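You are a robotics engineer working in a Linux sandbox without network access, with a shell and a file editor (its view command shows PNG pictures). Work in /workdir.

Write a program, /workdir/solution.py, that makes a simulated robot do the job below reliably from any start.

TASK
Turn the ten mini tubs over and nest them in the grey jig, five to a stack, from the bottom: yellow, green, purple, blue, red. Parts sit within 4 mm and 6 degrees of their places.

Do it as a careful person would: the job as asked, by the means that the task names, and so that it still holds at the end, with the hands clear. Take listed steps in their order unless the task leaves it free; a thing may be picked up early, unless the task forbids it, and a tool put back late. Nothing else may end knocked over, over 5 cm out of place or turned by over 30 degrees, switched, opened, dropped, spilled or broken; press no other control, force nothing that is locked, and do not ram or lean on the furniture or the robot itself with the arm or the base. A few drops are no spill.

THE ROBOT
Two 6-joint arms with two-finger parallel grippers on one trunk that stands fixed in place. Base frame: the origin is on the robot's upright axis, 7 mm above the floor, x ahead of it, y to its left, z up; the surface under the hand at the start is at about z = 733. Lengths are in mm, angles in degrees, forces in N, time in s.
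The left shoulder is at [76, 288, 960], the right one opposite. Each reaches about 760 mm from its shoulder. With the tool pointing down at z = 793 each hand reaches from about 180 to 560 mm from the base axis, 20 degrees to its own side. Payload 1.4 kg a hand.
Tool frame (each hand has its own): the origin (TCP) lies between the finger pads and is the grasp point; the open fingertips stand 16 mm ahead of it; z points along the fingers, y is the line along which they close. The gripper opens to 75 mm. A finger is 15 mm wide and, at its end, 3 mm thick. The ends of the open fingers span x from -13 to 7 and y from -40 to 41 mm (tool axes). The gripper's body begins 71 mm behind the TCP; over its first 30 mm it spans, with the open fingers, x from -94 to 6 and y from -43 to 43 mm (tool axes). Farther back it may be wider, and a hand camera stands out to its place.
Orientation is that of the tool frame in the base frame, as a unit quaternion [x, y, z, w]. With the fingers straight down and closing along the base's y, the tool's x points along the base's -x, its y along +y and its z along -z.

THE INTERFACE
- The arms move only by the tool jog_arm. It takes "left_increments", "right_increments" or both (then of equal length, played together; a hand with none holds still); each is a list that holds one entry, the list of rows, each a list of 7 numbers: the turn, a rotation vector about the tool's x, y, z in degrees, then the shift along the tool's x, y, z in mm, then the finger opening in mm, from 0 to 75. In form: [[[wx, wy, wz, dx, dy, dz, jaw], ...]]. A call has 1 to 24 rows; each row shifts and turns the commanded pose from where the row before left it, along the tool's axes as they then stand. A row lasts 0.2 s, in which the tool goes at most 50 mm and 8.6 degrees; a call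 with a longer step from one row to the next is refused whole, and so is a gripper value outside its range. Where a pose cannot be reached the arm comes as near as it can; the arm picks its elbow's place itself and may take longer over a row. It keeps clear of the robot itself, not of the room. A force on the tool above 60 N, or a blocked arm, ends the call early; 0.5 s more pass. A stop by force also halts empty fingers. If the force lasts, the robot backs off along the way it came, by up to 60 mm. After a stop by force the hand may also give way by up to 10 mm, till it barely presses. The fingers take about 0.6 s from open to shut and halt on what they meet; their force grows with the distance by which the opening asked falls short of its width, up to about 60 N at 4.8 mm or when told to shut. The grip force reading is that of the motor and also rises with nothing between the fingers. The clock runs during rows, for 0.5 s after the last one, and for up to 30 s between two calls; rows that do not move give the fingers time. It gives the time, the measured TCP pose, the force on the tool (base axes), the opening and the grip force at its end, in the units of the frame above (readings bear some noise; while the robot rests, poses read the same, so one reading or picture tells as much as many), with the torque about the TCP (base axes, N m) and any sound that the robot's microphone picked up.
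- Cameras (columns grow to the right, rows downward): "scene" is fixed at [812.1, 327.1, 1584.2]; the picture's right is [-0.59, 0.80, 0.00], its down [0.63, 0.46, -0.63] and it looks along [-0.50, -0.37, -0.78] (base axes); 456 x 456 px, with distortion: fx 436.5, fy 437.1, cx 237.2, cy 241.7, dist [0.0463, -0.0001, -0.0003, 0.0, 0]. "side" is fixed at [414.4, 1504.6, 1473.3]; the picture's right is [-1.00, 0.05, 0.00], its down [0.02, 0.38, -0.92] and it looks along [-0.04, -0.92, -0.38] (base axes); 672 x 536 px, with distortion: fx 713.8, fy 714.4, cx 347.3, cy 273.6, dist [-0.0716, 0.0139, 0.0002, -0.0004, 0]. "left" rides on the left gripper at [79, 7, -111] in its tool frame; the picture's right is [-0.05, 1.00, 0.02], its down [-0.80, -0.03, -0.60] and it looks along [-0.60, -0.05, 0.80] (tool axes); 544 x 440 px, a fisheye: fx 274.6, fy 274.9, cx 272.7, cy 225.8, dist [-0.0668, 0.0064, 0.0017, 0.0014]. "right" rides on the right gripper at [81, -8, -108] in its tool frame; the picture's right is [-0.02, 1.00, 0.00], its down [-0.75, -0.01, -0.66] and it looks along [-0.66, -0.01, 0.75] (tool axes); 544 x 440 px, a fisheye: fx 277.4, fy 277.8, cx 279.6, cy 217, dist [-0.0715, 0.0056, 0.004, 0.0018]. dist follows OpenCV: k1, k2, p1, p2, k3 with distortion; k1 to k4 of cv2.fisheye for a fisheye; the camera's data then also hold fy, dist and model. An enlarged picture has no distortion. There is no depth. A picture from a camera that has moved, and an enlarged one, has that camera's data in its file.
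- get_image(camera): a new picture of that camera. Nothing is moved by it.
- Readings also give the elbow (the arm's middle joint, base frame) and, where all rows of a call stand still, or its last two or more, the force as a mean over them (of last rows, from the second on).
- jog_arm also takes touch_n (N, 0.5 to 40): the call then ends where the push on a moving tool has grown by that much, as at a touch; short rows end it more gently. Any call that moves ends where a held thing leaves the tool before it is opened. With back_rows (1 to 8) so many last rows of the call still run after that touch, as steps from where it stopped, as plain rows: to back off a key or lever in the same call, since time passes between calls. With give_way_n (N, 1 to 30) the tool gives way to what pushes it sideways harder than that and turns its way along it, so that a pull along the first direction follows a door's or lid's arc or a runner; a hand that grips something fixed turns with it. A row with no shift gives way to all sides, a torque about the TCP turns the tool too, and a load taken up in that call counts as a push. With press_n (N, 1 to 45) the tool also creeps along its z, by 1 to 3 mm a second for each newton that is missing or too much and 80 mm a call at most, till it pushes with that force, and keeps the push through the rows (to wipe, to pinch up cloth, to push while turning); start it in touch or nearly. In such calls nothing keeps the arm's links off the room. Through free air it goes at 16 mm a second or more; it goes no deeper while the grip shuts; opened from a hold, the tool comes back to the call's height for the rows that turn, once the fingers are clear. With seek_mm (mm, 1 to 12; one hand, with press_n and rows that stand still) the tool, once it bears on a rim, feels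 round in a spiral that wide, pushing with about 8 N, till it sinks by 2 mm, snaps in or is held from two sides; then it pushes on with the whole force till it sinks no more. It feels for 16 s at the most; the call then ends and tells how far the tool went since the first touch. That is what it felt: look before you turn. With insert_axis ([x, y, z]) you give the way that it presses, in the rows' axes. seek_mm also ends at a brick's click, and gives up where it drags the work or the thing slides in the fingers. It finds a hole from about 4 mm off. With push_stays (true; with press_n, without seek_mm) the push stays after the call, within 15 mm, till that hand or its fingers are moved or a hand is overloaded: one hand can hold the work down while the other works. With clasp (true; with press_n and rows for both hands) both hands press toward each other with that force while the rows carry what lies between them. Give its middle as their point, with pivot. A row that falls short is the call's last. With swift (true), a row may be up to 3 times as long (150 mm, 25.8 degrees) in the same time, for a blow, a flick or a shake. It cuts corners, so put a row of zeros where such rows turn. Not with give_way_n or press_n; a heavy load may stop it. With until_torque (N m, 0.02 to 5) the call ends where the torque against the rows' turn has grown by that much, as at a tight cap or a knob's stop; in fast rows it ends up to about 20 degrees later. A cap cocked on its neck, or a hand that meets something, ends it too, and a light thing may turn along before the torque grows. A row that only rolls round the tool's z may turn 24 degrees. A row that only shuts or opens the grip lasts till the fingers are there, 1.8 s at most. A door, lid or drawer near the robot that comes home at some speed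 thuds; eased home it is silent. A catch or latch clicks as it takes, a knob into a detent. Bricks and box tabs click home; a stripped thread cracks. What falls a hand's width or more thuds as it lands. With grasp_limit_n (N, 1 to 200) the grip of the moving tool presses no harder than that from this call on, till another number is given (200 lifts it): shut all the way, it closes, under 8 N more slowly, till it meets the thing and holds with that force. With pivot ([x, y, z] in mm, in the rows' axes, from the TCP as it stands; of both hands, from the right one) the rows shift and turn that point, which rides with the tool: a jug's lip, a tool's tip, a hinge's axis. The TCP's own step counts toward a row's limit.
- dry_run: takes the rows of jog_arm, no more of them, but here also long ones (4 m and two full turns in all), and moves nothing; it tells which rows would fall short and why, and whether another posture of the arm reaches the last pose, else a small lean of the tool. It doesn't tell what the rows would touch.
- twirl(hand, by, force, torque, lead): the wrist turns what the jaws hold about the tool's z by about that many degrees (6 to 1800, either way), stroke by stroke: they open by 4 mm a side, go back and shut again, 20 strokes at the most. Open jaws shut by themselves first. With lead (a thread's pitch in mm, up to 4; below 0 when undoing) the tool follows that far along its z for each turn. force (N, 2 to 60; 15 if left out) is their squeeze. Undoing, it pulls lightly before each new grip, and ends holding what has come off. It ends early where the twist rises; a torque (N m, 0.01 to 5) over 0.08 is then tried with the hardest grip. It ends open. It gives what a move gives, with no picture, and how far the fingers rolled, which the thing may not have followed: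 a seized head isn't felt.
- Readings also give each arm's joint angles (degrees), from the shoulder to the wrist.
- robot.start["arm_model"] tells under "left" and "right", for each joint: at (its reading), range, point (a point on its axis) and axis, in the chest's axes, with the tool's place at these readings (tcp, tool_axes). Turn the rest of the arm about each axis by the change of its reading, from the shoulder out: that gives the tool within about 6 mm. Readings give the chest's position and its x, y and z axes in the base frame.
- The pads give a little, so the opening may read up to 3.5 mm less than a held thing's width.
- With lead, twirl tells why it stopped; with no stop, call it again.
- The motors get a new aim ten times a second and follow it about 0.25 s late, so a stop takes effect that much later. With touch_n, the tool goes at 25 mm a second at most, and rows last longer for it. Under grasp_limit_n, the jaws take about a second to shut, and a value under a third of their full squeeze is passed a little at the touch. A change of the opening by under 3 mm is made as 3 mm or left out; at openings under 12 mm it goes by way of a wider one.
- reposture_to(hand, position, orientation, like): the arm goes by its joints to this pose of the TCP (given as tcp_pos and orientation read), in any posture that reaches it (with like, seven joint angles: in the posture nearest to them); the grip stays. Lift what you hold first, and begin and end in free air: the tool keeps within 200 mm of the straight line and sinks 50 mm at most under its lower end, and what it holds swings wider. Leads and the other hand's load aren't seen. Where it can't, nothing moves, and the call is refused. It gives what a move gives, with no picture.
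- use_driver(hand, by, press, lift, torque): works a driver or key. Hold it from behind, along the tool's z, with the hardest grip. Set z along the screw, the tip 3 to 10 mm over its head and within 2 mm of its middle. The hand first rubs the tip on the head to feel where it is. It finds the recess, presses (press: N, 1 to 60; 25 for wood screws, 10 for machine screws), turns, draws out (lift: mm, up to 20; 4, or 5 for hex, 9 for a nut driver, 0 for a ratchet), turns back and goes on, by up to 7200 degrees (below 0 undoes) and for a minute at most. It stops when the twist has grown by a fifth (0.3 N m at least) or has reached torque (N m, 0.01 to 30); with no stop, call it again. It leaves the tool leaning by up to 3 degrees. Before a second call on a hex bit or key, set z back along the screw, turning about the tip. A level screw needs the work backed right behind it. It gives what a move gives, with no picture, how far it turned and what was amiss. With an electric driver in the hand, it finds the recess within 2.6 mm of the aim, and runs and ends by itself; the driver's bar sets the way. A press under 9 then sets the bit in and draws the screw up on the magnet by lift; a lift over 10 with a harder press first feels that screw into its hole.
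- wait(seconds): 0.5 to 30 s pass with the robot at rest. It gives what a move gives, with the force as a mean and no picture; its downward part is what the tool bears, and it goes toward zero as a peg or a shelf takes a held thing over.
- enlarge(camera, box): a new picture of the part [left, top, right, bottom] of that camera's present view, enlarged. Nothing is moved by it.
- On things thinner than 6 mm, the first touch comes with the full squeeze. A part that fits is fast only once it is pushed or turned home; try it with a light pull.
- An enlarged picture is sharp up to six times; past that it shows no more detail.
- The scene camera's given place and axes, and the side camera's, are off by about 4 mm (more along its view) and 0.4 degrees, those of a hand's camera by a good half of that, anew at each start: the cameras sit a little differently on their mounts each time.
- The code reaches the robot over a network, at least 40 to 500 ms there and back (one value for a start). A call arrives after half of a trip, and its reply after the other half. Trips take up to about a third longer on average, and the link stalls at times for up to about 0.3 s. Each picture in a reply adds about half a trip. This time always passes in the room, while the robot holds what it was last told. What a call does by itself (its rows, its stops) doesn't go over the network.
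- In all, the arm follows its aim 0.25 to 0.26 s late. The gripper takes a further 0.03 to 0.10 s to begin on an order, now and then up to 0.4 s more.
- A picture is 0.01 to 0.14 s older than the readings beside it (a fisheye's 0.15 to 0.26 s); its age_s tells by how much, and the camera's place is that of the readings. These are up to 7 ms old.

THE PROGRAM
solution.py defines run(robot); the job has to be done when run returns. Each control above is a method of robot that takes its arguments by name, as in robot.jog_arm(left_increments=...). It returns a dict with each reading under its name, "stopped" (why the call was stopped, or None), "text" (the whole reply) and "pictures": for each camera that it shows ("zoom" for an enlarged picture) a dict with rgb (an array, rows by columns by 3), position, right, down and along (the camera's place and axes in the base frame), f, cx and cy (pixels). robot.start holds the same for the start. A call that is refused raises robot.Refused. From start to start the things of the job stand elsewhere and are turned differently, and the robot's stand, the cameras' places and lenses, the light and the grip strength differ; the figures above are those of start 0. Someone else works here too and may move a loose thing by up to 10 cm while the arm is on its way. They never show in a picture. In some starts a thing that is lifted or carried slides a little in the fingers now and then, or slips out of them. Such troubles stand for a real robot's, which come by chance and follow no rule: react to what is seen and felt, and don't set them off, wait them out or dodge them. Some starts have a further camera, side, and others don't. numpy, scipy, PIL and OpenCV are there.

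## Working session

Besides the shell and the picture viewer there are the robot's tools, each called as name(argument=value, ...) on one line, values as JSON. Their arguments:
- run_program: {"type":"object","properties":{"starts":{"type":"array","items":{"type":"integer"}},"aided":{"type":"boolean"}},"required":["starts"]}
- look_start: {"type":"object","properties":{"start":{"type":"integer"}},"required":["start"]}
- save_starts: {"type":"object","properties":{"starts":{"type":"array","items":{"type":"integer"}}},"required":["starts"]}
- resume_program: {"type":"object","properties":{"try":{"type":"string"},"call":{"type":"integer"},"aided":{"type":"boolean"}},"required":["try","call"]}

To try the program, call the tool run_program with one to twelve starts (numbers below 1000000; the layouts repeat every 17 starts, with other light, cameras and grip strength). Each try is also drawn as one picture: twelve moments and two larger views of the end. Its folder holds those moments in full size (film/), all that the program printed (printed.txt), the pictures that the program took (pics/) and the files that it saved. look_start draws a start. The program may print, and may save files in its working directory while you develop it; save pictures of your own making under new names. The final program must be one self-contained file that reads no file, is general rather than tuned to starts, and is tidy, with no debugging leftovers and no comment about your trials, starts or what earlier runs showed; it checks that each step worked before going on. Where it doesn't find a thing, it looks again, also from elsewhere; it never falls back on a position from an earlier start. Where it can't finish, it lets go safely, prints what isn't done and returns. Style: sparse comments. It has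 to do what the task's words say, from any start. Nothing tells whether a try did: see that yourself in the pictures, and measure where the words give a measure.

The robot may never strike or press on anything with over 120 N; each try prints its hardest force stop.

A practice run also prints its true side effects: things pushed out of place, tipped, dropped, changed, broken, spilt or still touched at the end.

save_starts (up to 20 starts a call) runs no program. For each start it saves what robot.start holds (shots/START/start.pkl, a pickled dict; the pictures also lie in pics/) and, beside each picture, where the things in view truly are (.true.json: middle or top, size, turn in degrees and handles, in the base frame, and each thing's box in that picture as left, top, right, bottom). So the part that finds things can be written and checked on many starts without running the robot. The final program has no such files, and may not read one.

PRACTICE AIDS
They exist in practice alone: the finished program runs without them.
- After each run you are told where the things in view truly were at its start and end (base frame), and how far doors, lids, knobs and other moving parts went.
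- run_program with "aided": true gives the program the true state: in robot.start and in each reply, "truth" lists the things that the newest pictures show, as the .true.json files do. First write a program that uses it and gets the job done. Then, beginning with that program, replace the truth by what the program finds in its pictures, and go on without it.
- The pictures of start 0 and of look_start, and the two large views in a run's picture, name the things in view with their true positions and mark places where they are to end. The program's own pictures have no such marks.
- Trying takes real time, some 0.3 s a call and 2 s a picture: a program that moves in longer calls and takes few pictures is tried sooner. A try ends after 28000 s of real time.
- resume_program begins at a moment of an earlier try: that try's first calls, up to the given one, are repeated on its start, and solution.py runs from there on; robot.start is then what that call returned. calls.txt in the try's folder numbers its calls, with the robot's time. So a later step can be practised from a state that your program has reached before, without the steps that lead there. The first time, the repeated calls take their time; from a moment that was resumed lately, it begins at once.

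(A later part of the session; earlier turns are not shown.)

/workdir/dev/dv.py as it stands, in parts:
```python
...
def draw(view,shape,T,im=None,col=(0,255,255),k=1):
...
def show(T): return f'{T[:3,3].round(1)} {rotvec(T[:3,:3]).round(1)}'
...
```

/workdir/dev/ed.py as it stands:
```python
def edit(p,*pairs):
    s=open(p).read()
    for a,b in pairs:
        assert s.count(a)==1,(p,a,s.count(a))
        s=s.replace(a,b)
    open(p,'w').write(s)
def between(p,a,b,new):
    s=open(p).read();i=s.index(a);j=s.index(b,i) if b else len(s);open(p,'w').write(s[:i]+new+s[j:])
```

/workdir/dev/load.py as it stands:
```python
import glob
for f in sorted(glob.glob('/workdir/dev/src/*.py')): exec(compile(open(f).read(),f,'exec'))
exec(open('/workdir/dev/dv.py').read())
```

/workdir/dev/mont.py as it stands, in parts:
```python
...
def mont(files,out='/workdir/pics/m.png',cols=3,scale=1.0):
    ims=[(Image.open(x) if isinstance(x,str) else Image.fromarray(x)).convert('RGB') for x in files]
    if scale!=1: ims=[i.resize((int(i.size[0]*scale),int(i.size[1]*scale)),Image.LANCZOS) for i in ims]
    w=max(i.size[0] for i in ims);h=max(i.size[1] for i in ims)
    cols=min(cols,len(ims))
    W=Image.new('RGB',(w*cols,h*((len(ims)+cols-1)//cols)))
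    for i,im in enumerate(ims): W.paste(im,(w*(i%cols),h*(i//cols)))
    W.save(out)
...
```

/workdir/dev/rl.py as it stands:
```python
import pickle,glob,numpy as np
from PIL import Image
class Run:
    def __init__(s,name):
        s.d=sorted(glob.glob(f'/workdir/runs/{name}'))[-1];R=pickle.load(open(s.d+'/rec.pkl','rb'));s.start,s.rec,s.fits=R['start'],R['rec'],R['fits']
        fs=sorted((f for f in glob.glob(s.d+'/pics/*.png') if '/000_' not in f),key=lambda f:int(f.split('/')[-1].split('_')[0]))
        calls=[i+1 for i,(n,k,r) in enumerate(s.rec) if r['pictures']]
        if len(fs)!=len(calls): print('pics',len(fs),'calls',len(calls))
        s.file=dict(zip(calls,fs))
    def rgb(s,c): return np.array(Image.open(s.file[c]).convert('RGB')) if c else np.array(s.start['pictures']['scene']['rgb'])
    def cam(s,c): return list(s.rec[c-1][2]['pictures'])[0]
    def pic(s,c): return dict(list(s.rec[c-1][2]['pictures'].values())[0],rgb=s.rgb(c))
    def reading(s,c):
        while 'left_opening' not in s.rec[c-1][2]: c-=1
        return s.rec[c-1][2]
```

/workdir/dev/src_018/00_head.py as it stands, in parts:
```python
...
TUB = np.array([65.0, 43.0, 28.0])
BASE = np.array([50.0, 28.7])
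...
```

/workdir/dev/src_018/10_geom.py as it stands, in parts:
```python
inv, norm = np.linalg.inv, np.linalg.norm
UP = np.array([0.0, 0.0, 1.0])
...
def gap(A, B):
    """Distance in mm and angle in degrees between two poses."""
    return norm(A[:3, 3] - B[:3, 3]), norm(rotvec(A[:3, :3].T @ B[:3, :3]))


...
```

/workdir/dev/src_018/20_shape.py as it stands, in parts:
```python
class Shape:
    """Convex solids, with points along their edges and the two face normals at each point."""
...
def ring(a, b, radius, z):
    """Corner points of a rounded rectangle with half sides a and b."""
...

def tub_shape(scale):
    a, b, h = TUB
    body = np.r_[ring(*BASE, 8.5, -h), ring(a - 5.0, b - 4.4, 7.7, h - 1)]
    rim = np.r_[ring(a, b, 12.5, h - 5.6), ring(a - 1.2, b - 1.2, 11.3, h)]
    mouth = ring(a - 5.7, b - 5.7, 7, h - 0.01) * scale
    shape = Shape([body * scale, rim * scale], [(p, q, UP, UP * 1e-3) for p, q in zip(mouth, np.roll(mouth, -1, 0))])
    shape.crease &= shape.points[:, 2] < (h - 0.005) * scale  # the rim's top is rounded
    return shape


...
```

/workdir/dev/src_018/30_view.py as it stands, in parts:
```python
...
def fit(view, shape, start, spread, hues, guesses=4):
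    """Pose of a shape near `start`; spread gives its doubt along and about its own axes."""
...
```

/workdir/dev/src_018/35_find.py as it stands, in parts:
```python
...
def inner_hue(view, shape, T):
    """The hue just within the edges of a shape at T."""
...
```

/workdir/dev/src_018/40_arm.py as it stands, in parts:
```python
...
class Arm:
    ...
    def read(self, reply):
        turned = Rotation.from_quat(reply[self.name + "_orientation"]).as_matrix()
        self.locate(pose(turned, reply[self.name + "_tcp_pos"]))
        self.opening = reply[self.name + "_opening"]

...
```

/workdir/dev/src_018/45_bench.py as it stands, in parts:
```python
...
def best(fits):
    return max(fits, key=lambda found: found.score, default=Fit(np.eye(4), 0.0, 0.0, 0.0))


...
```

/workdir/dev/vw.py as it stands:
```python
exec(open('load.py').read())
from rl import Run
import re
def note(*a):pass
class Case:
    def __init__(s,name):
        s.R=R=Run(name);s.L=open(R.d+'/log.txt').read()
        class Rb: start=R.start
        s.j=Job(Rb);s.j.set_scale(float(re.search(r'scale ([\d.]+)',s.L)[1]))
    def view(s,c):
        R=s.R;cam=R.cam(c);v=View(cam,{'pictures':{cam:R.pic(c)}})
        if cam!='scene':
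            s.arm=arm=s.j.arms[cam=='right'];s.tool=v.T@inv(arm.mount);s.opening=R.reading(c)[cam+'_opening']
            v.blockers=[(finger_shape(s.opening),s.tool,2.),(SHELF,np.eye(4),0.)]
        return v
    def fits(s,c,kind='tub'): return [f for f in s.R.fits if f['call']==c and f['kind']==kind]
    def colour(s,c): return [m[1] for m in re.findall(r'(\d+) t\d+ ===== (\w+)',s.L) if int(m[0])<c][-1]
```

View /workdir/pics/m.png

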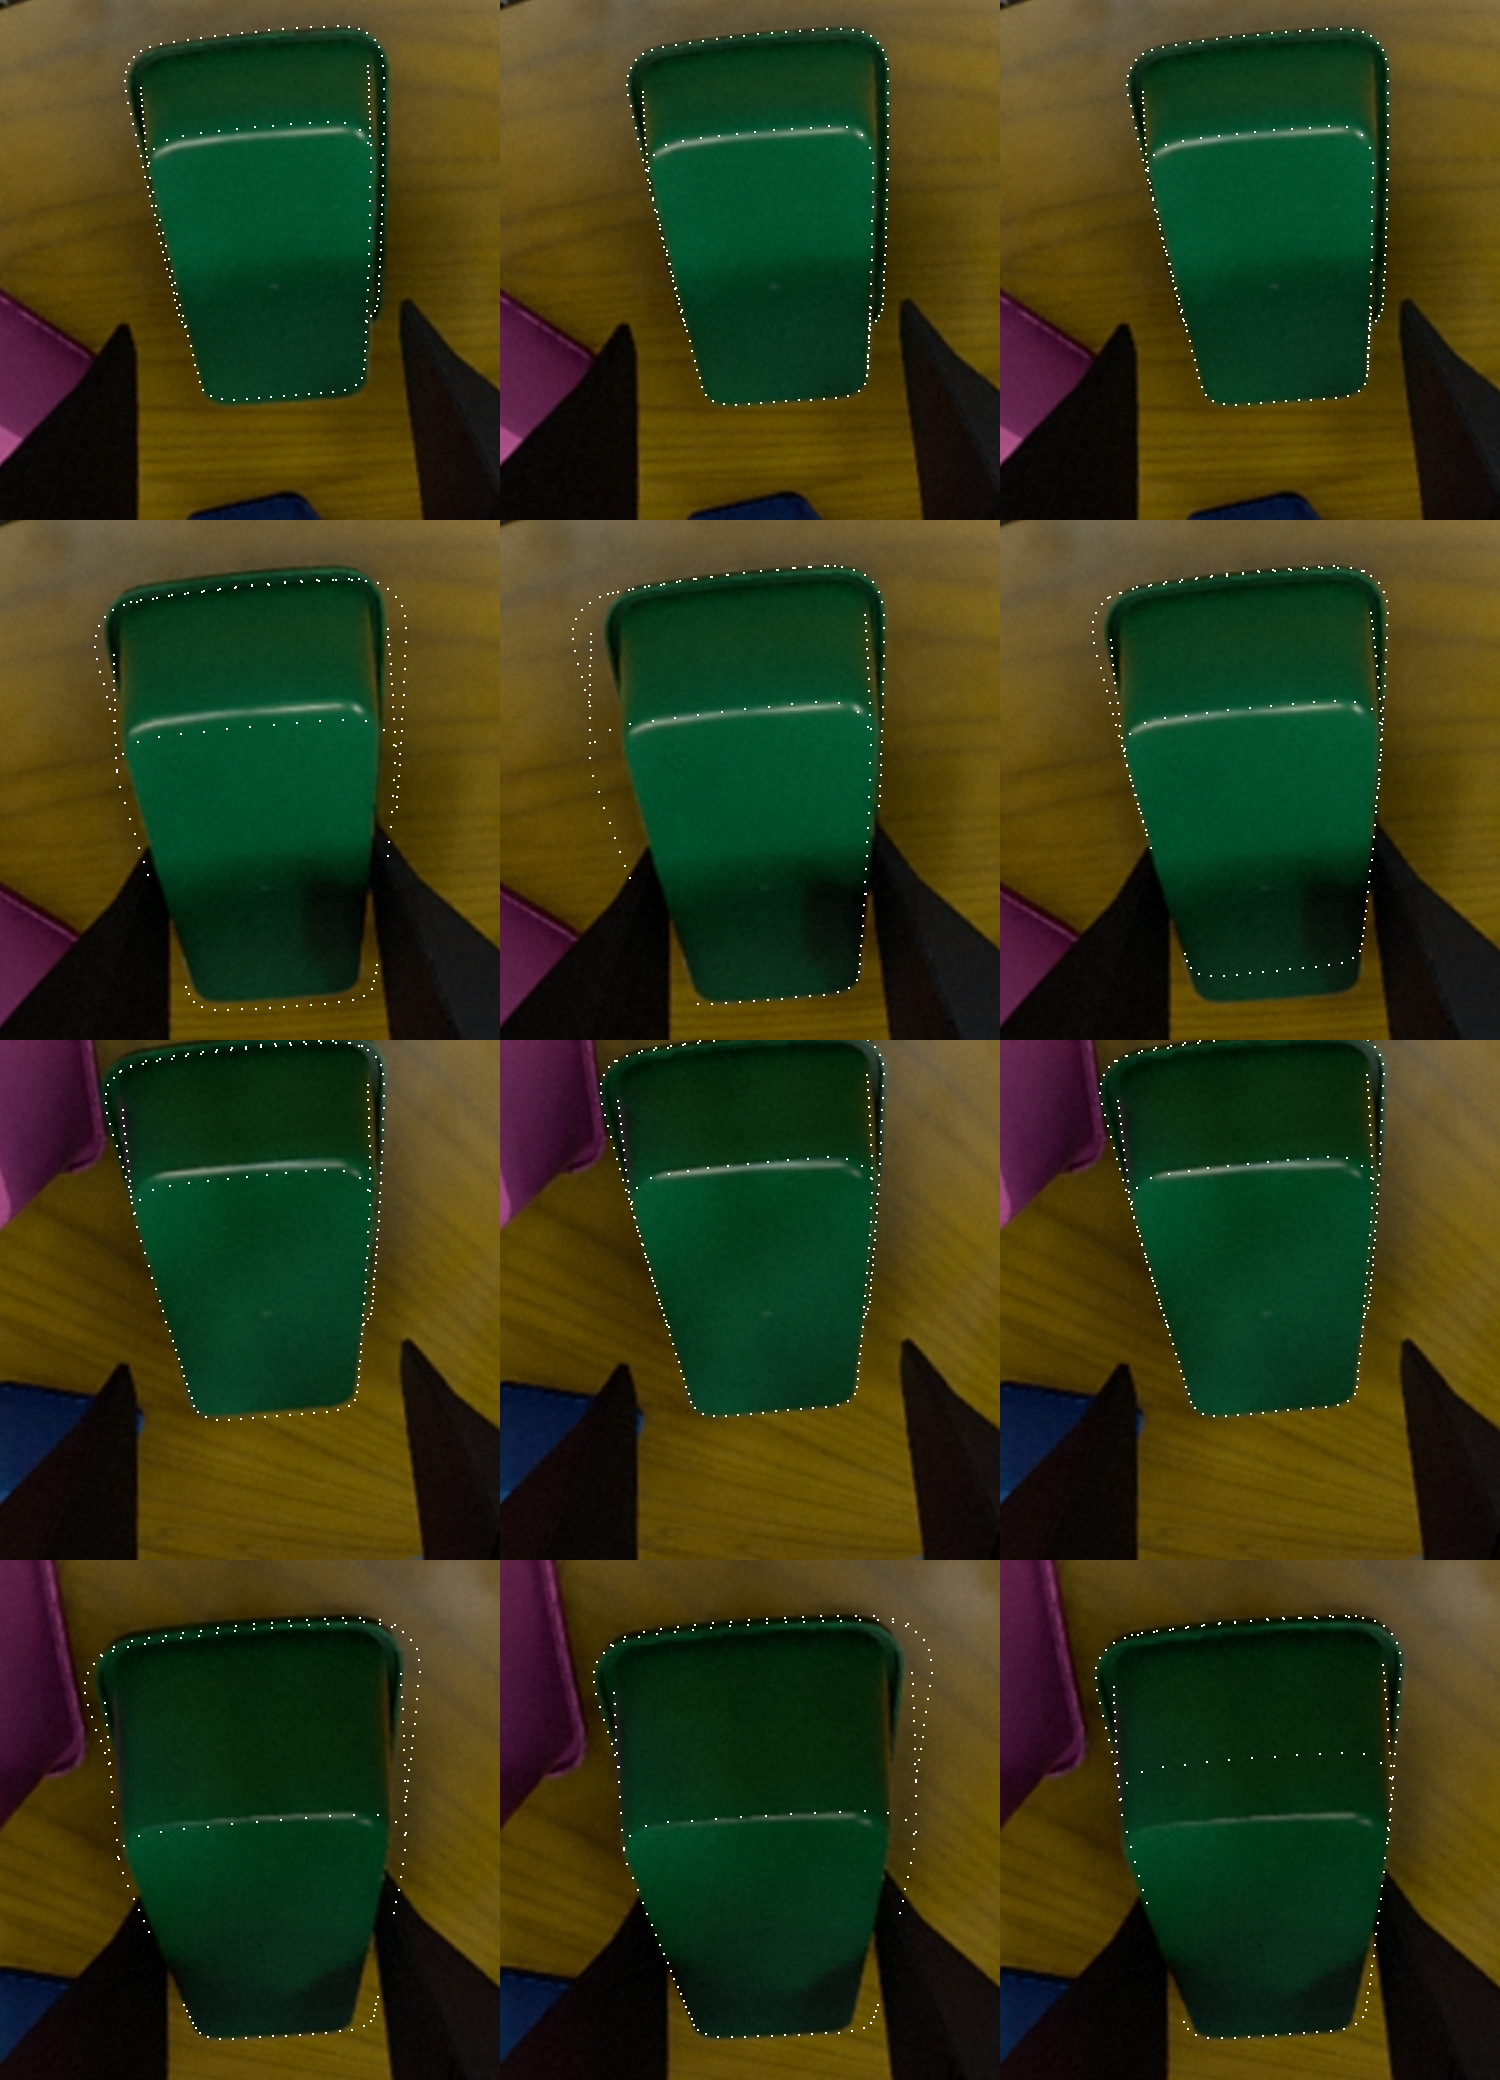

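```bash
cd /workdir/dev && cat > t26.py <<'E'
from vw import *
for name in sys.argv[1:]:
    C=Case(name);s=C.j.scale;print(name,s)
    shapes={(kx,ky):tub_shape2 for kx,ky,tub_shape2 in []}
    def shp(kx,ky):
        if (kx,ky) not in shapes:
            a,b,h=TUB;k=np.array([kx,ky,1])*s
            body=np.r_[ring(*BASE,8.5,-h),ring(a-5.0,b-4.4,7.7,h-1)];rim=np.r_[ring(a,b,12.5,h-5.6),ring(a-1.2,b-1.2,11.3,h)];mouth=ring(a-5.7,b-5.7,7,h-0.01)*k
            S=Shape([body*k,rim*k],[(p,q,UP,UP*1e-3) for p,q in zip(mouth,np.roll(mouth,-1,0))]);S.crease&=S.points[:,2]<(h-0.005)*s;shapes[kx,ky]=S
        return shapes[kx,ky]
    for c,what in re.findall(r'(\d+) t\d+ +(outside|taken|fit see_load|RESULT)',C.L)[:11]:
        c=int(c);v=C.view(c);f=max(C.fits(c),key=lambda f:f['score'][0]);hue=[inner_hue(v,C.j.tub_shape,f['T'])]
        r={ky:best([fit(v,shp(1,ky),T,(4,4,4,3,3,3),hue,4) for T in (f['T'],C.fits(c)[0]['start'])]) for ky in (1.03,1,.97,.94,.91,.88,.85)}
        ky=max(r,key=lambda k:r[k].score)
        rx={kx:fit(v,shp(kx,ky),r[ky].T,(3,3,3,3,3,3),hue,4) for kx in (.97,1,1.03,1.06)};kx=max(rx,key=lambda k:rx[k].score)
        print('  ',c,C.arm.name[0],what[-8:],C.opening,'ky',ky,'kx',kx,f'{r[1].score:.2f}>{r[ky].score:.2f}>{rx[kx].score:.2f}',show(inv(C.tool)@r[ky].T))
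E
python3 t26.py 018_start14 018_start3 016_start5 & python3 t26.py 018_start0 016_start0 018_start2 > /tmp/o2; wait; cat /tmp/o2
```

```text
018_start14 0.939
   11 l outside 75.1 ky 1.03 kx 1 0.58>0.59>0.59 [27.9  1.  49.6] [ -39.     1.4 -175.4]
   14 l taken 55.9 ky 0.94 kx 0.97 0.43>0.48>0.50 [ 5.1 -2.4 21.2] [ -39.6    0.4 -175.2]
   17 l see_load 55.1 ky 1 kx 1 0.44>0.44>0.44 [ 6.9 -3.7 26.5] [-0.8 17.1  0.4]
   17 l see_load 55.1 ky 1 kx 1 0.44>0.44>0.44 [ 6.9 -3.7 26.5] [-0.8 17.1  0.4]
   21 r outside 44.0 ky 0.88 kx 1 0.38>0.43>0.46 [-6.8 29.1 43.1] [-168.8    2.2   25.8]
   24 r taken 8.9 ky 0.85 kx 1 0.31>0.34>0.35 [-10.6  31.7  19.6] [-167.3    5.2   30. ]
   29 r see_load 4.4 ky 1.03 kx 1.03 0.52>0.53>0.55 [-11.4  31.6  21.5] [-163.     2.8   29.1]
   31 r see_load 4.4 ky 1 kx 1 0.56>0.56>0.56 [-10.5  30.5  19.9] [-163.2    2.8   29.2]
   33 r see_load 4.4 ky 1 kx 1.03 0.57>0.57>0.58 [-10.5  30.5  19.7] [-163.2    2.5   29. ]
   35 r see_load 4.4 ky 1.03 kx 1 0.57>0.58>0.58 [-11.3  31.   21. ] [-162.9    2.    28.9]
   37 r see_load 4.4 ky 1 kx 1.03 0.55>0.55>0.56 [-10.6  30.5  19.5] [-163.3    2.6   28.9]
018_start3 1.007
   10 l outside 75.0 ky 1.03 kx 1.03 0.67>0.70>0.71 [27.  -3.2 46.9] [ 0.9 32.9  0.2]
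   13 l taken 67.5 ky 1.03 kx 1 0.59>0.61>0.61 [ 3.1 -4.5 17.9] [ 0.3 32.7  0.2]
   16 l see_load 67.5 ky 1 kx 1 0.42>0.42>0.42 [-0.7 -4.  20.6] [ 0.7 33.4  0.4]
   16 l see_load 67.5 ky 1 kx 1 0.42>0.42>0.42 [-0.7 -4.  20.6] [ 0.7 33.4  0.4]
   20 r outside 44.0 ky 0.97 kx 0.97 0.58>0.58>0.59 [-9.1 25.8 66. ] [-167.4    2.    29.1]
   23 r taken 6.4 ky 1 kx 1 0.41>0.41>0.40 [-18.   37.2  37.9] [-168.5    2.6   29.8]
   28 r see_load 5.9 ky 1.03 kx 1 0.58>0.60>0.60 [-19.3  35.7  40.9] [-165.4    1.4   28.5]
   31 r see_load 5.9 ky 1 kx 0.97 0.54>0.54>0.54 [-17.9  34.6  38.8] [-165.5    1.8   28.9]
   33 r see_load 5.9 ky 1 kx 0.97 0.54>0.54>0.55 [-18.   34.5  38.8] [-165.4    1.8   28.8]
   35 r see_load 5.9 ky 1.03 kx 1 0.52>0.55>0.54 [-20.   35.6  41.5] [-165.2    1.9   27.8]
   38 r RESULT 29.9 ky 1 kx 1 0.58>0.58>0.58 [-2.9 36.7 94.7] [-165.5    2.9   28.3]
016_start5 1.072
   12 l outside 75.0 ky 1 kx 1 0.73>0.73>0.73 [ 3.4 -2.7 55.1] [ 0.2 20.3  0.2]
   16 l taken 67.7 ky 1 kx 0.97 0.68>0.68>0.69 [-3.5 -3.3 27.6] [-0.8 20.2 -0.6]
   20 l see_load 67.7 ky 1 kx 1.03 0.51>0.51>0.53 [-3.2 -3.7 28.3] [-0.6 19.9 -0.5]
   24 r outside 44.0 ky 0.97 kx 1 0.53>0.54>0.54 [-5.2 38.6 63.5] [-169.     1.3   26.9]
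   27 r taken 6.5 ky 1 kx 0.97 0.39>0.39>0.40 [-14.   37.7  37.5] [-167.6    2.6   29.5]
   32 r see_load 6.1 ky 1.03 kx 1.03 0.62>0.64>0.64 [-14.8  37.1  40. ] [-165.2    2.7   28.3]
   34 r see_load 6.1 ky 1 kx 0.97 0.59>0.59>0.59 [-14.   35.9  37.9] [-165.2    2.8   28.3]
   38 r see_load 6.1 ky 1 kx 1 0.61>0.61>0.61 [-13.9  35.8  38.1] [-165.1    2.9   28.3]
   40 r see_load 6.1 ky 1.03 kx 1 0.61>0.63>0.63 [-14.6  36.5  39.9] [-164.7    2.4   28.2]
   42 r see_load 6.1 ky 1.03 kx 1 0.59>0.60>0.60 [-14.7  36.6  40.2] [-164.7    2.5   28.3]
   46 r see_load 6.1 ky 1 kx 0.97 0.60>0.60>0.60 [-14.   35.7  38.4] [-164.8    2.9   28.2]
018_start0 1.001
   10 l outside 75.0 ky 1 kx 1 0.67>0.67>0.67 [12.2  1.9 52. ] [ 0.6 11.9  0.1]
   13 l taken 60.7 ky 0.94 kx 1.03 0.59>0.67>0.67 [ 0.9 -2.9 19.4] [ 0.3  9.3 -0.7]
   17 l see_load 60.5 ky 0.97 kx 1.06 0.45>0.49>0.50 [ 1.1 -3.9 23.1] [ 0.4  4.2 -0.2]
   17 l see_load 60.5 ky 0.97 kx 1.06 0.45>0.49>0.50 [ 1.1 -3.9 23.1] [ 0.4  4.2 -0.2]
   21 r outside 44.1 ky 0.91 kx 1 0.49>0.58>0.61 [-8.9 27.4 51. ] [-169.1    2.4   27.8]
   24 r taken 4.6 ky 0.91 kx 1.03 0.40>0.48>0.48 [-16.5  34.5  31.6] [-166.     4.1   28.8]
   29 r see_load 4.8 ky 1.03 kx 1.06 0.59>0.60>0.60 [-16.   36.7  30.7] [-163.3    3.2   26.5]
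   31 r see_load 4.8 ky 1.03 kx 1 0.59>0.60>0.59 [-15.9  36.1  29.8] [-163.     2.7   26.1]
   33 r see_load 4.8 ky 1.03 kx 1.03 0.56>0.57>0.57 [-16.4  36.8  30.6] [-163.4    3.1   26.1]
   36 r RESULT 29.0 ky 1 kx 1.06 0.51>0.51>0.53 [ 5.8 34.4 92. ] [-163.1    3.8   27.4]
   40 r outside 75.0 ky 1 kx 1 0.65>0.65>0.65 [11.9  2.  54.4] [ 18.4   1.7 178.9]
016_start0 1.001
   10 l outside 75.0 ky 1 kx 1 0.66>0.66>0.66 [ 7.1  3.2 54.3] [ 0.4 11.9  0.1]
   15 l taken 61.9 ky 0.94 kx 1 0.58>0.64>0.65 [-3.2 -2.8 18.6] [ 0.4 10.  -0.9]
   19 l see_load 61.7 ky 0.94 kx 1 0.47>0.53>0.54 [-4.  -2.9 20.5] [-0.  10.1 -1.2]
   19 l see_load 61.7 ky 0.94 kx 1 0.47>0.53>0.54 [-4.  -2.9 20.5] [-0.  10.1 -1.2]
   23 r outside 44.1 ky 0.94 kx 1.03 0.41>0.50>0.51 [-10.  26.  60.] [-167.3    3.9   39.9]
   27 r taken 5.7 ky 0.91 kx 0.97 0.36>0.41>0.42 [-9.8 35.  31. ] [-167.7    4.3   29.9]
   32 r see_load 5.9 ky 1.03 kx 1.03 0.57>0.58>0.59 [-10.3  37.7  33.9] [-164.6    3.3   28.3]
   35 r see_load 5.7 ky 1 kx 1.06 0.57>0.57>0.59 [-9.9 38.5 34.5] [-165.7    4.8   29.3]
   37 r see_load 5.7 ky 1 kx 1 0.59>0.59>0.59 [-9.9 38.4 34.4] [-165.6    4.8   29.3]
   39 r see_load 5.7 ky 1 kx 1.03 0.57>0.57>0.58 [-10.2  38.4  34.9] [-165.5    5.3   29. ]
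   42 r RESULT 29.6 ky 1 kx 1.03 0.58>0.58>0.58 [15.  33.8 94.4] [-164.9    5.    30.2]
018_start2 0.978
   12 l outside 75.0 ky 1.03 kx 1.03 0.62>0.64>0.66 [37.7 -2.  49.7] [ -63.9   -2.5 -167.9]
   17 l taken 59.8 ky 0.94 kx 1 0.52>0.58>0.58 [ 9.8 -0.9 17.8] [ 66.    0.7 167.1]
   20 l see_load 59.8 ky 0.97 kx 1 0.52>0.57>0.56 [15.1 -0.8 30.2] [ 0.1 54.   0.1]
   20 l see_load 59.8 ky 0.97 kx 1 0.52>0.57>0.56 [15.1 -0.8 30.2] [ 0.1 54.   0.1]
   24 r outside 44.0 ky 0.91 kx 0.97 0.48>0.56>0.58 [-6.9 26.9 57.5] [-169.3    3.7   33.4]
   27 r taken 5.5 ky 0.91 kx 0.97 0.47>0.53>0.54 [-13.5  29.7  32.5] [-167.8    4.    32.5]
   32 r see_load 5.7 ky 1.03 kx 1 0.55>0.56>0.56 [-14.   30.   34.6] [-162.9    2.7   29.7]
   34 r see_load 5.7 ky 1 kx 1 0.55>0.55>0.55 [-12.9  28.9  32.6] [-163.1    2.6   30.1]
   36 r see_load 5.7 ky 1 kx 1.03 0.57>0.57>0.57 [-13.1  30.5  34.9] [-164.1    4.2   31.4]
   38 r see_load 5.7 ky 1.03 kx 1 0.50>0.50>0.52 [-14.1  30.2  34.6] [-163.3    2.8   29.9]
   41 r RESULT 29.7 ky 1 kx 1.03 0.58>0.58>0.58 [11.7 28.9 93.2] [-164.8    3.3   31.2]
```

```bash
cd /workdir/dev && python3 - <<'E'
from ed import *
edit('src/20_shape.py',("def tub_shape(scale):\n    a, b, h = TUB\n","def tub_shape(scale, squeeze=0.0):\n    (a, b, h), size = TUB, scale * np.array([1, 1 - squeeze, 1])\n"),
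("h - 0.01) * scale","h - 0.01) * size"),("[body * scale, rim * scale]","[body * size, rim * size]"))
E
cat > t27.py <<'E'
from vw import *
ims=[]
for name,cs in (('018_start14',(17,19,21,24)),('018_start2',(20,22,24,27))):
    C=Case(name);S={q:tub_shape(C.j.scale,q) for q in (0,.03,.06,.09,.12,.15)}
    for c in cs:
        v=C.view(c);f=C.fits(c)[0];hue=[inner_hue(v,C.j.tub_shape,f['T'])]
        r={q:fit(v,s,f['start'],np.multiply(f['spread'],1.5),hue,12) for q,s in S.items()};q=max(r,key=lambda k:r[k].score)
        print(name,c,f['who'],q,np.round([x.score for x in r.values()],2),show(inv(f['start'])@r[q].T),'rigid',show(inv(f['start'])@r[0].T))
        ims.append(draw(v,S[q],r[q].T,k=2,col=(255,255,255))[120:660,380:900])
mont(ims,cols=4,scale=0.85)
E
python3 t27.py
```

```text
018_start14 17 see_load 0.09 [0.42 0.42 0.44 0.45 0.44 0.44] [ 4.5  0.8 -4.2] [-0.3  4.1 -1. ] rigid [ 2.  -0.1  2. ] [-0.2 -4.5 -0.2]
018_start14 19 hand_over 0.12 [0.44 0.46 0.46 0.52 0.58 0.58] [ -2.5   5.8 -16.5] [0.2 7.8 0.2] rigid [ -8.5   5.9 -24.5] [12.   7.6 -0.8]
018_start14 21 take 0.12 [0.37 0.38 0.4  0.4  0.43 0.43] [10.   2.5 20.8] [-0.4  2.4 -0.7] rigid [-1.1 -5.5  9.4] [-1.3  1.8 -0.5]
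018_start14 24 take 0.15 [0.31 0.32 0.32 0.33 0.33 0.33] [9.6 0.7 7.9] [0.3 0.2 1.6] rigid [-3.4 -7.7 -0.2] [0.9 0.3 0.9]
018_start2 20 see_load 0 [0.36 0.36 0.34 0.35 0.33 0.33] [-0.2  0.4 10.7] [-0.1 13.6 -0.1] rigid [-0.2  0.4 10.7] [-0.1 13.6 -0.1]
018_start2 22 hand_over 0.09 [0.47 0.5  0.57 0.58 0.53 0.52] [ -2.9  19.  -20.1] [ -0.1 -13.8  -4.7] rigid [-10.2  18.2 -32.2] [ 5.1 -9.6 -6.1]
018_start2 24 take 0.09 [0.48 0.51 0.56 0.56 0.53 0.49] [5.5 3.  8.1] [-2.4 -2.4  1.6] rigid [-2.  -0.2  1.6] [ 0.7 -1.   0.6]
018_start2 27 take 0.09 [0.47 0.51 0.53 0.54 0.52 0.51] [4.5 0.2 0.6] [-1.1 -1.7  1.5] rigid [-1.4 -4.1 -5.3] [-1.4 -2.4  2.4]
```

View /workdir/pics/m.png

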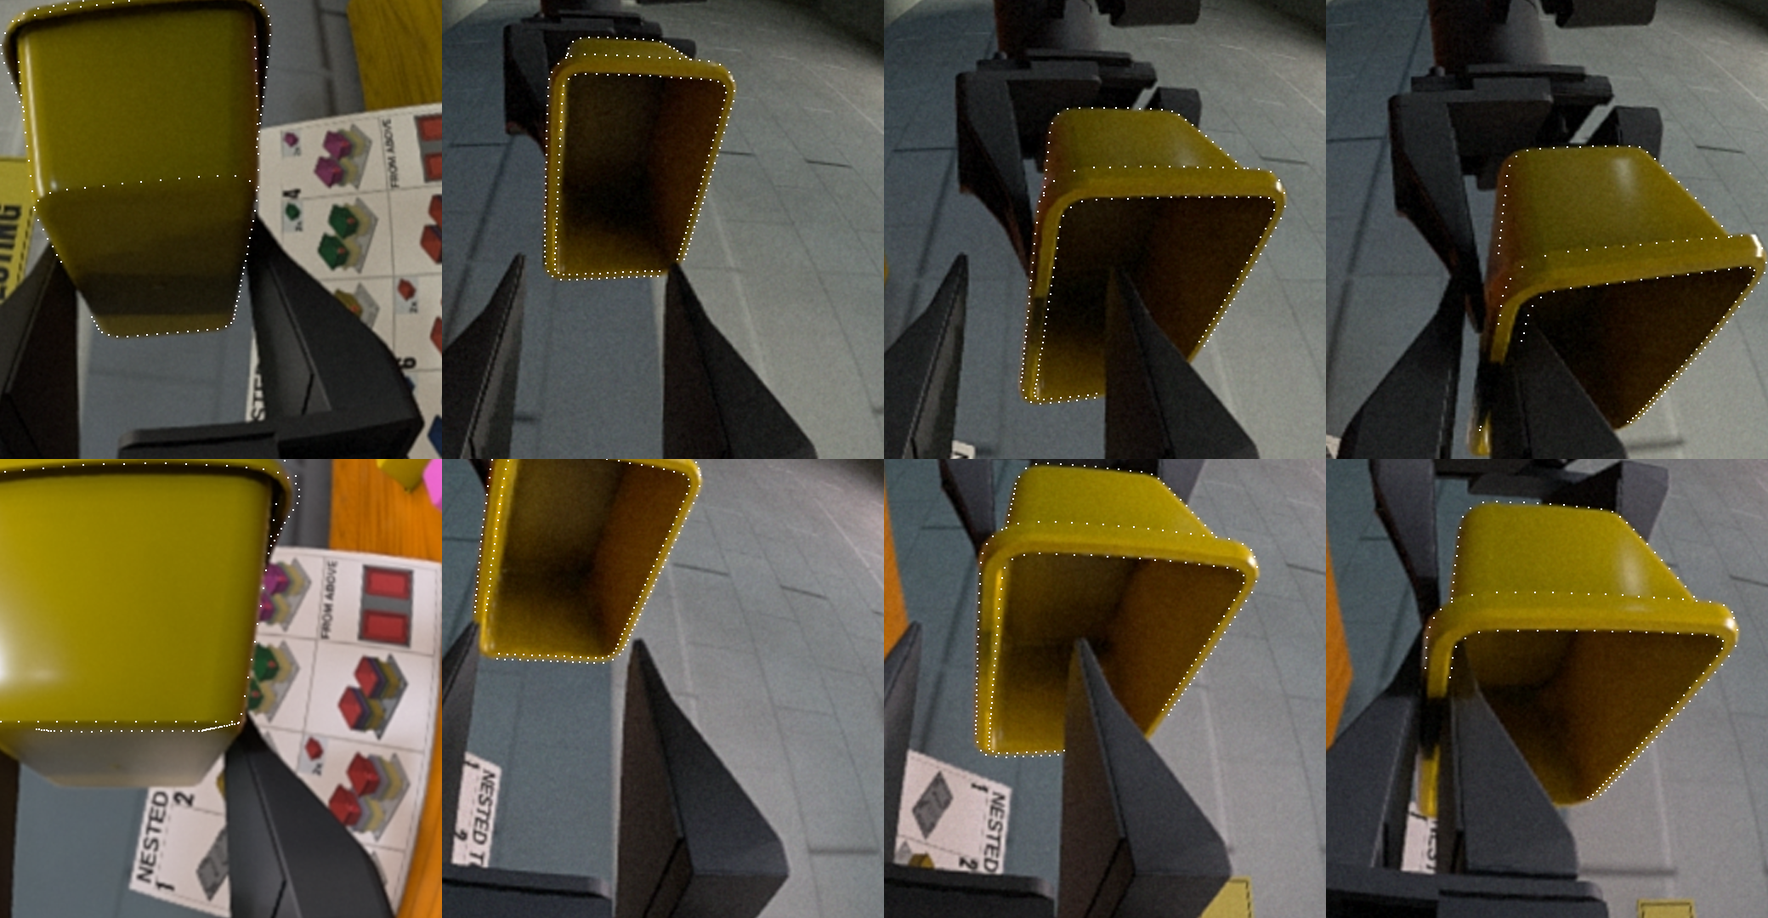

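```bash
cd /workdir/dev && cat > st2.py <<'E'
import re,glob,sys,numpy as np
np.set_printoptions(precision=1,suppress=True,linewidth=200)
L=''.join(open(f).read() for r in sys.argv[1:] for f in glob.glob(f'/workdir/runs/{r}_*/log.txt'))
num=lambda s:[float(x) for x in re.findall(r'-?[\d.]+',s)]
A=np.array([num(m) for m in re.findall(r'RESULT (.*)',L)])
for l in range(5):
    B=A[A[:,0]==l,1:];print('level',l,len(B),'mean',B.mean(0),'min',B.min(0),'max',B.max(0))
for w in ('approach tub','hand_over tub','see_load tub'):
    B=np.array([num(m) for m in re.findall(r'fit '+w+' (.*)',L) if 'e-' not in m]);B=B[B[:,0]>.3];print(w,len(B),'sc',B[:,0].min().round(2),B[:,1].min().round(2),'mean',B[:,3:].mean(0),'sd',B[:,3:].std(0),'max',np.abs(B[:,3:]).max(0))
E
python3 st2.py 018; cat > t28.py <<'E'
from vw import *
for name in sys.argv[1:]:
    C=Case(name);s=C.j.scale;print(name);q=0;o=''
    ev=re.findall(r'(\d+) t\d+ +(fit approach|fit hand_over|outside|taken|TROUBLE)',C.L);seen=set()
    for c,what in ev:
        c=int(c)
        if what=='TROUBLE': o+=' TROUBLE';continue
        if c in seen: continue
        seen.add(c);v=C.view(c);f=C.fits(c)[0];hue=[inner_hue(v,C.j.tub_shape,f['T'])]
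        if what=='fit approach': q=0;print(o);o=f'{c:4d}';T=f['start']
        if what=='fit hand_over': T=f['start'];o+=' ||'
        if what=='taken' and C.opening>40: q=np.clip(1-C.opening/(2*BASE[1]*s+9),0,.15);o+=f' q{q:.2f}'
        sp=np.multiply(f['spread'],1.3) if 'fit' in what else (4,4,4,1.5,1.5,1.5)
        F=fit(v,tub_shape(s,q),T,sp,hue,12);d=gap(T,F.T);T=F.T
        o+=f' {F.score*100:.0f}/{F.edges*100:.0f}({d[0]:.0f},{d[1]:.0f})'
    print(o)
E
python3 t28.py 018_start14 018_start3 & python3 t28.py 018_start0 018_start2 > /tmp/o2; wait; cat /tmp/o2
```

```text
level 0 8 mean [0.6 0.4 0.5 0.1 0.2 0.1] min [-1.  -0.7 -0.6 -0.6 -0.4 -0.6] max [1.7 1.4 1.6 1.  1.  1.1]
level 1 8 mean [ 0.  -0.  -0.5  0.2 -0.2  0.4] min [-1.1 -1.5 -1.2 -0.6 -1.  -0.3] max [1.3 1.3 0.5 0.7 0.3 1.1]
level 2 8 mean [ 0.9 -0.2  1.6  0.1 -0.3  0.3] min [ 0.5 -2.   0.6 -0.7 -0.6 -0.2] max [1.6 1.3 3.9 1.3 0.4 0.8]
level 3 8 mean [-0.   0.1  0.3 -0.3 -0.2  0.3] min [-0.5 -2.9 -1.1 -1.1 -0.8 -0.4] max [0.7 2.7 2.4 0.6 0.3 1. ]
level 4 8 mean [ 0.2  0.2  0.4 -0.1  0.   0.2] min [-1.2 -2.  -1.6 -0.6 -0.3 -0.3] max [1.2 2.  2.9 0.5 0.2 0.8]
approach tub 48 sc 0.48 0.62 mean [1.2 0.5 1.1 0.1 0.1 0.4] sd [7.5 9.3 6.8 2.3 2.6 2.3] max [21.5 21.7 14.4  6.2  6.9  6.3]
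hand_over tub 46 sc 0.37 0.52 mean [ -1.9   3.8 -20.2  -0.4   2.5  -2.6] sd [12.2 10.4 15.   3.9  6.1  3.7] max [24.4 23.3 44.3 13.1 16.   8.8]
see_load tub 176 sc 0.33 0.43 mean [ 0.5  0.1  1.2 -0.1 -0.4  0. ] sd [2.6 1.8 2.5 2.  2.8 0.9] max [10.6  7.8 11.4  9.2 17.   3.5]
018_start14

   8 54/72(19,4) 58/77(2,1) q0.11 47/69(4,1) || 57/76(18,8) 46/80(4,1) 33/74(6,1)
  44 52/75(13,5) 50/73(2,1) q0.10 54/83(1,1) || 52/71(28,2) 46/73(5,1) 41/77(4,1)
  78 65/78(10,3) 72/86(4,0) 69/80(2,0) q0.10 63/77(3,0) || 64/76(26,13) 51/65(12,2) 56/67(3,1) 54/70(8,1)
 111 55/80(13,6) 65/85(3,3) 70/84(2,1) q0.11 63/84(3,2) TROUBLE
 133 64/84(10,2) 65/84(4,1) q0.09 60/77(2,2) || 61/73(25,11) 52/72(7,3) TROUBLE
 164 67/86(15,3) 9/15(6,1) 18/27(11,1) q0.03 25/33(13,2) TROUBLE
 188 72/86(17,4) TROUBLE
 203 63/82(22,6) 62/77(2,1) q0.11 56/81(4,1) || 62/74(18,5) 62/77(3,2) 51/71(5,2)
 233 79/89(14,2) 80/91(3,0) q0.09 75/88(2,0) || 51/63(28,3) 57/71(6,3) 56/67(1,1) 50/72(4,2)
 269 71/86(17,4) 76/89(4,1) q0.11 75/89(2,1) || 58/69(22,4) 62/73(2,1) 61/76(5,0) 49/69(6,1)
 301 58/73(13,6) 58/69(3,1) q0.07 64/81(0,2) || 51/65(41,19) 42/56(12,4) 48/69(4,2)
 330 73/88(15,4) 66/78(6,1) 63/71(4,0) q0.12 69/79(4,2) || 62/73(19,3) 61/76(5,2) 51/71(6,1)
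 363 60/75(23,3) 69/80(3,1) q0.11 66/80(2,1) || 59/71(23,1) 64/81(3,1) 66/83(4,1)
 392 66/79(20,3) 65/82(5,2) q0.09 60/80(1,1) || 63/78(19,2) 59/75(5,1) 58/73(4,1) 60/79(9,2)
018_start3

   8 74/89(9,2) 67/76(2,1) q0.00 58/78(4,1) || 48/76(13,8) 58/74(3,1) 40/77(3,1)
  40 70/84(16,8) 70/83(5,2) 70/81(1,0) q0.00 69/80(2,1) || 61/79(10,8) 60/80(3,1) 51/78(2,1)
  74 64/81(23,8) 71/84(5,0) q0.00 63/76(2,0) || 52/68(11,8) 58/75(3,1) 42/65(2,1)
 103 68/84(8,2) 72/84(2,1) q0.01 73/87(5,1) || 60/75(9,7) 64/80(3,1) 52/73(3,1)
 132 75/87(25,7) 74/83(6,1) 73/81(3,0) q0.01 63/71(3,1) || 62/73(13,8) 63/76(3,1) 52/72(4,0)
 165 66/75(8,2) 72/82(1,2) q0.03 65/76(4,0) || 56/72(10,7) 59/74(3,1) 51/72(2,1)
 194 73/86(22,8) 69/76(3,1) q0.00 74/84(1,1) || 61/75(10,8) 61/76(4,1) 51/69(2,0)
 222 73/85(8,1) 72/85(3,1) q0.00 60/69(4,1) || 59/71(9,6) 62/74(4,1) 58/77(4,1)
 253 46/68(7,3) 56/78(2,4) q0.02 55/76(4,1) || 59/75(12,8) 63/78(4,1) 62/79(4,1)
 283 64/77(16,7) 64/76(3,1) q0.00 64/80(3,0) || 65/80(10,7) 63/80(2,1) 58/77(3,1)
018_start0

   8 66/78(12,3) 66/77(4,2) q0.09 64/76(4,1) || 58/75(10,4) 61/78(3,1) 46/67(7,1)
  38 59/72(13,1) 64/79(2,2) q0.05 58/81(4,2) || 52/67(23,4) 49/64(5,3) 55/73(3,1)
  71 64/80(12,3) TROUBLE
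  86 55/79(13,3) 55/82(3,1) q0.06 63/86(2,0) || 61/77(28,5) 59/75(6,2) 50/71(5,2)
 115 70/85(13,4) 61/75(2,1) q0.10 62/78(4,1) || 61/73(13,6) 61/75(3,1) 51/76(4,2)
 144 74/83(15,2) 81/88(1,0) q0.06 73/83(2,0) || 58/68(18,6) 52/69(7,3) 54/74(4,1)
 173 73/85(11,4) 70/79(1,1) q0.10 56/64(2,2) || 56/70(7,7) 58/77(3,2) 55/72(0,1)
 202 67/82(15,1) 63/77(2,1) q0.05 54/74(3,1) || 58/72(20,14) 58/70(8,2) 52/73(2,2)
 233 70/80(12,3) 76/86(2,1) q0.10 63/77(3,2) || 65/76(9,3) 65/76(3,2) 53/74(5,2)
 263 75/88(12,4) TROUBLE
 276 66/83(8,2) TROUBLE
 291 57/73(12,2) 65/78(3,2) q0.06 70/84(3,1) || 55/68(19,4) 57/71(8,3) 50/68(5,2)
 324 69/82(13,2) 67/80(1,1) q0.06 69/82(3,2) || 55/68(24,1) 53/69(8,1) 56/72(5,1)
018_start2

   8 67/79(14,2) 61/69(3,2) q0.08 50/67(4,2) || 58/76(29,14) 57/74(4,2) 53/79(7,2)
  43 69/85(2,3) 66/75(3,0) q0.04 58/74(2,0) || 52/68(32,7) 50/72(6,1) 39/64(5,1)
  74 47/64(5,5) 54/71(6,4) q0.04 57/79(1,1) || 57/73(31,10) 44/63(8,2) 44/59(5,1)
 103 60/80(5,2) 66/85(3,1) 64/82(2,0) q0.08 54/77(3,1) || 56/67(30,7) 62/73(3,2) 52/75(6,1)
 134 76/89(8,4) TROUBLE
 147 81/95(4,4) 73/84(3,0) q0.05 64/79(3,0) || 54/69(33,6) 53/72(5,2) 47/66(1,1)
 176 76/87(11,2) 75/85(3,0) 79/89(1,0) q0.09 68/82(2,1) || 55/70(23,10) 54/68(4,2) 58/78(7,2)
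 208 72/83(4,4) 76/85(3,0) q0.04 68/81(3,1) || 62/77(30,9) 55/71(6,1) 48/60(2,1)
 238 73/86(13,2) 65/74(6,1) 63/71(3,0) q0.08 64/81(4,1) || 61/73(33,14) 65/75(1,1) 63/79(6,1)
 271 57/70(9,3) 60/73(3,0) q0.07 59/73(2,1) || 62/77(27,12) 64/77(3,1) 68/84(4,1)
 303 68/79(5,3) 70/79(3,2) q0.06 66/77(2,0) || 62/76(29,9) 56/75(5,1) 54/72(2,1)
```

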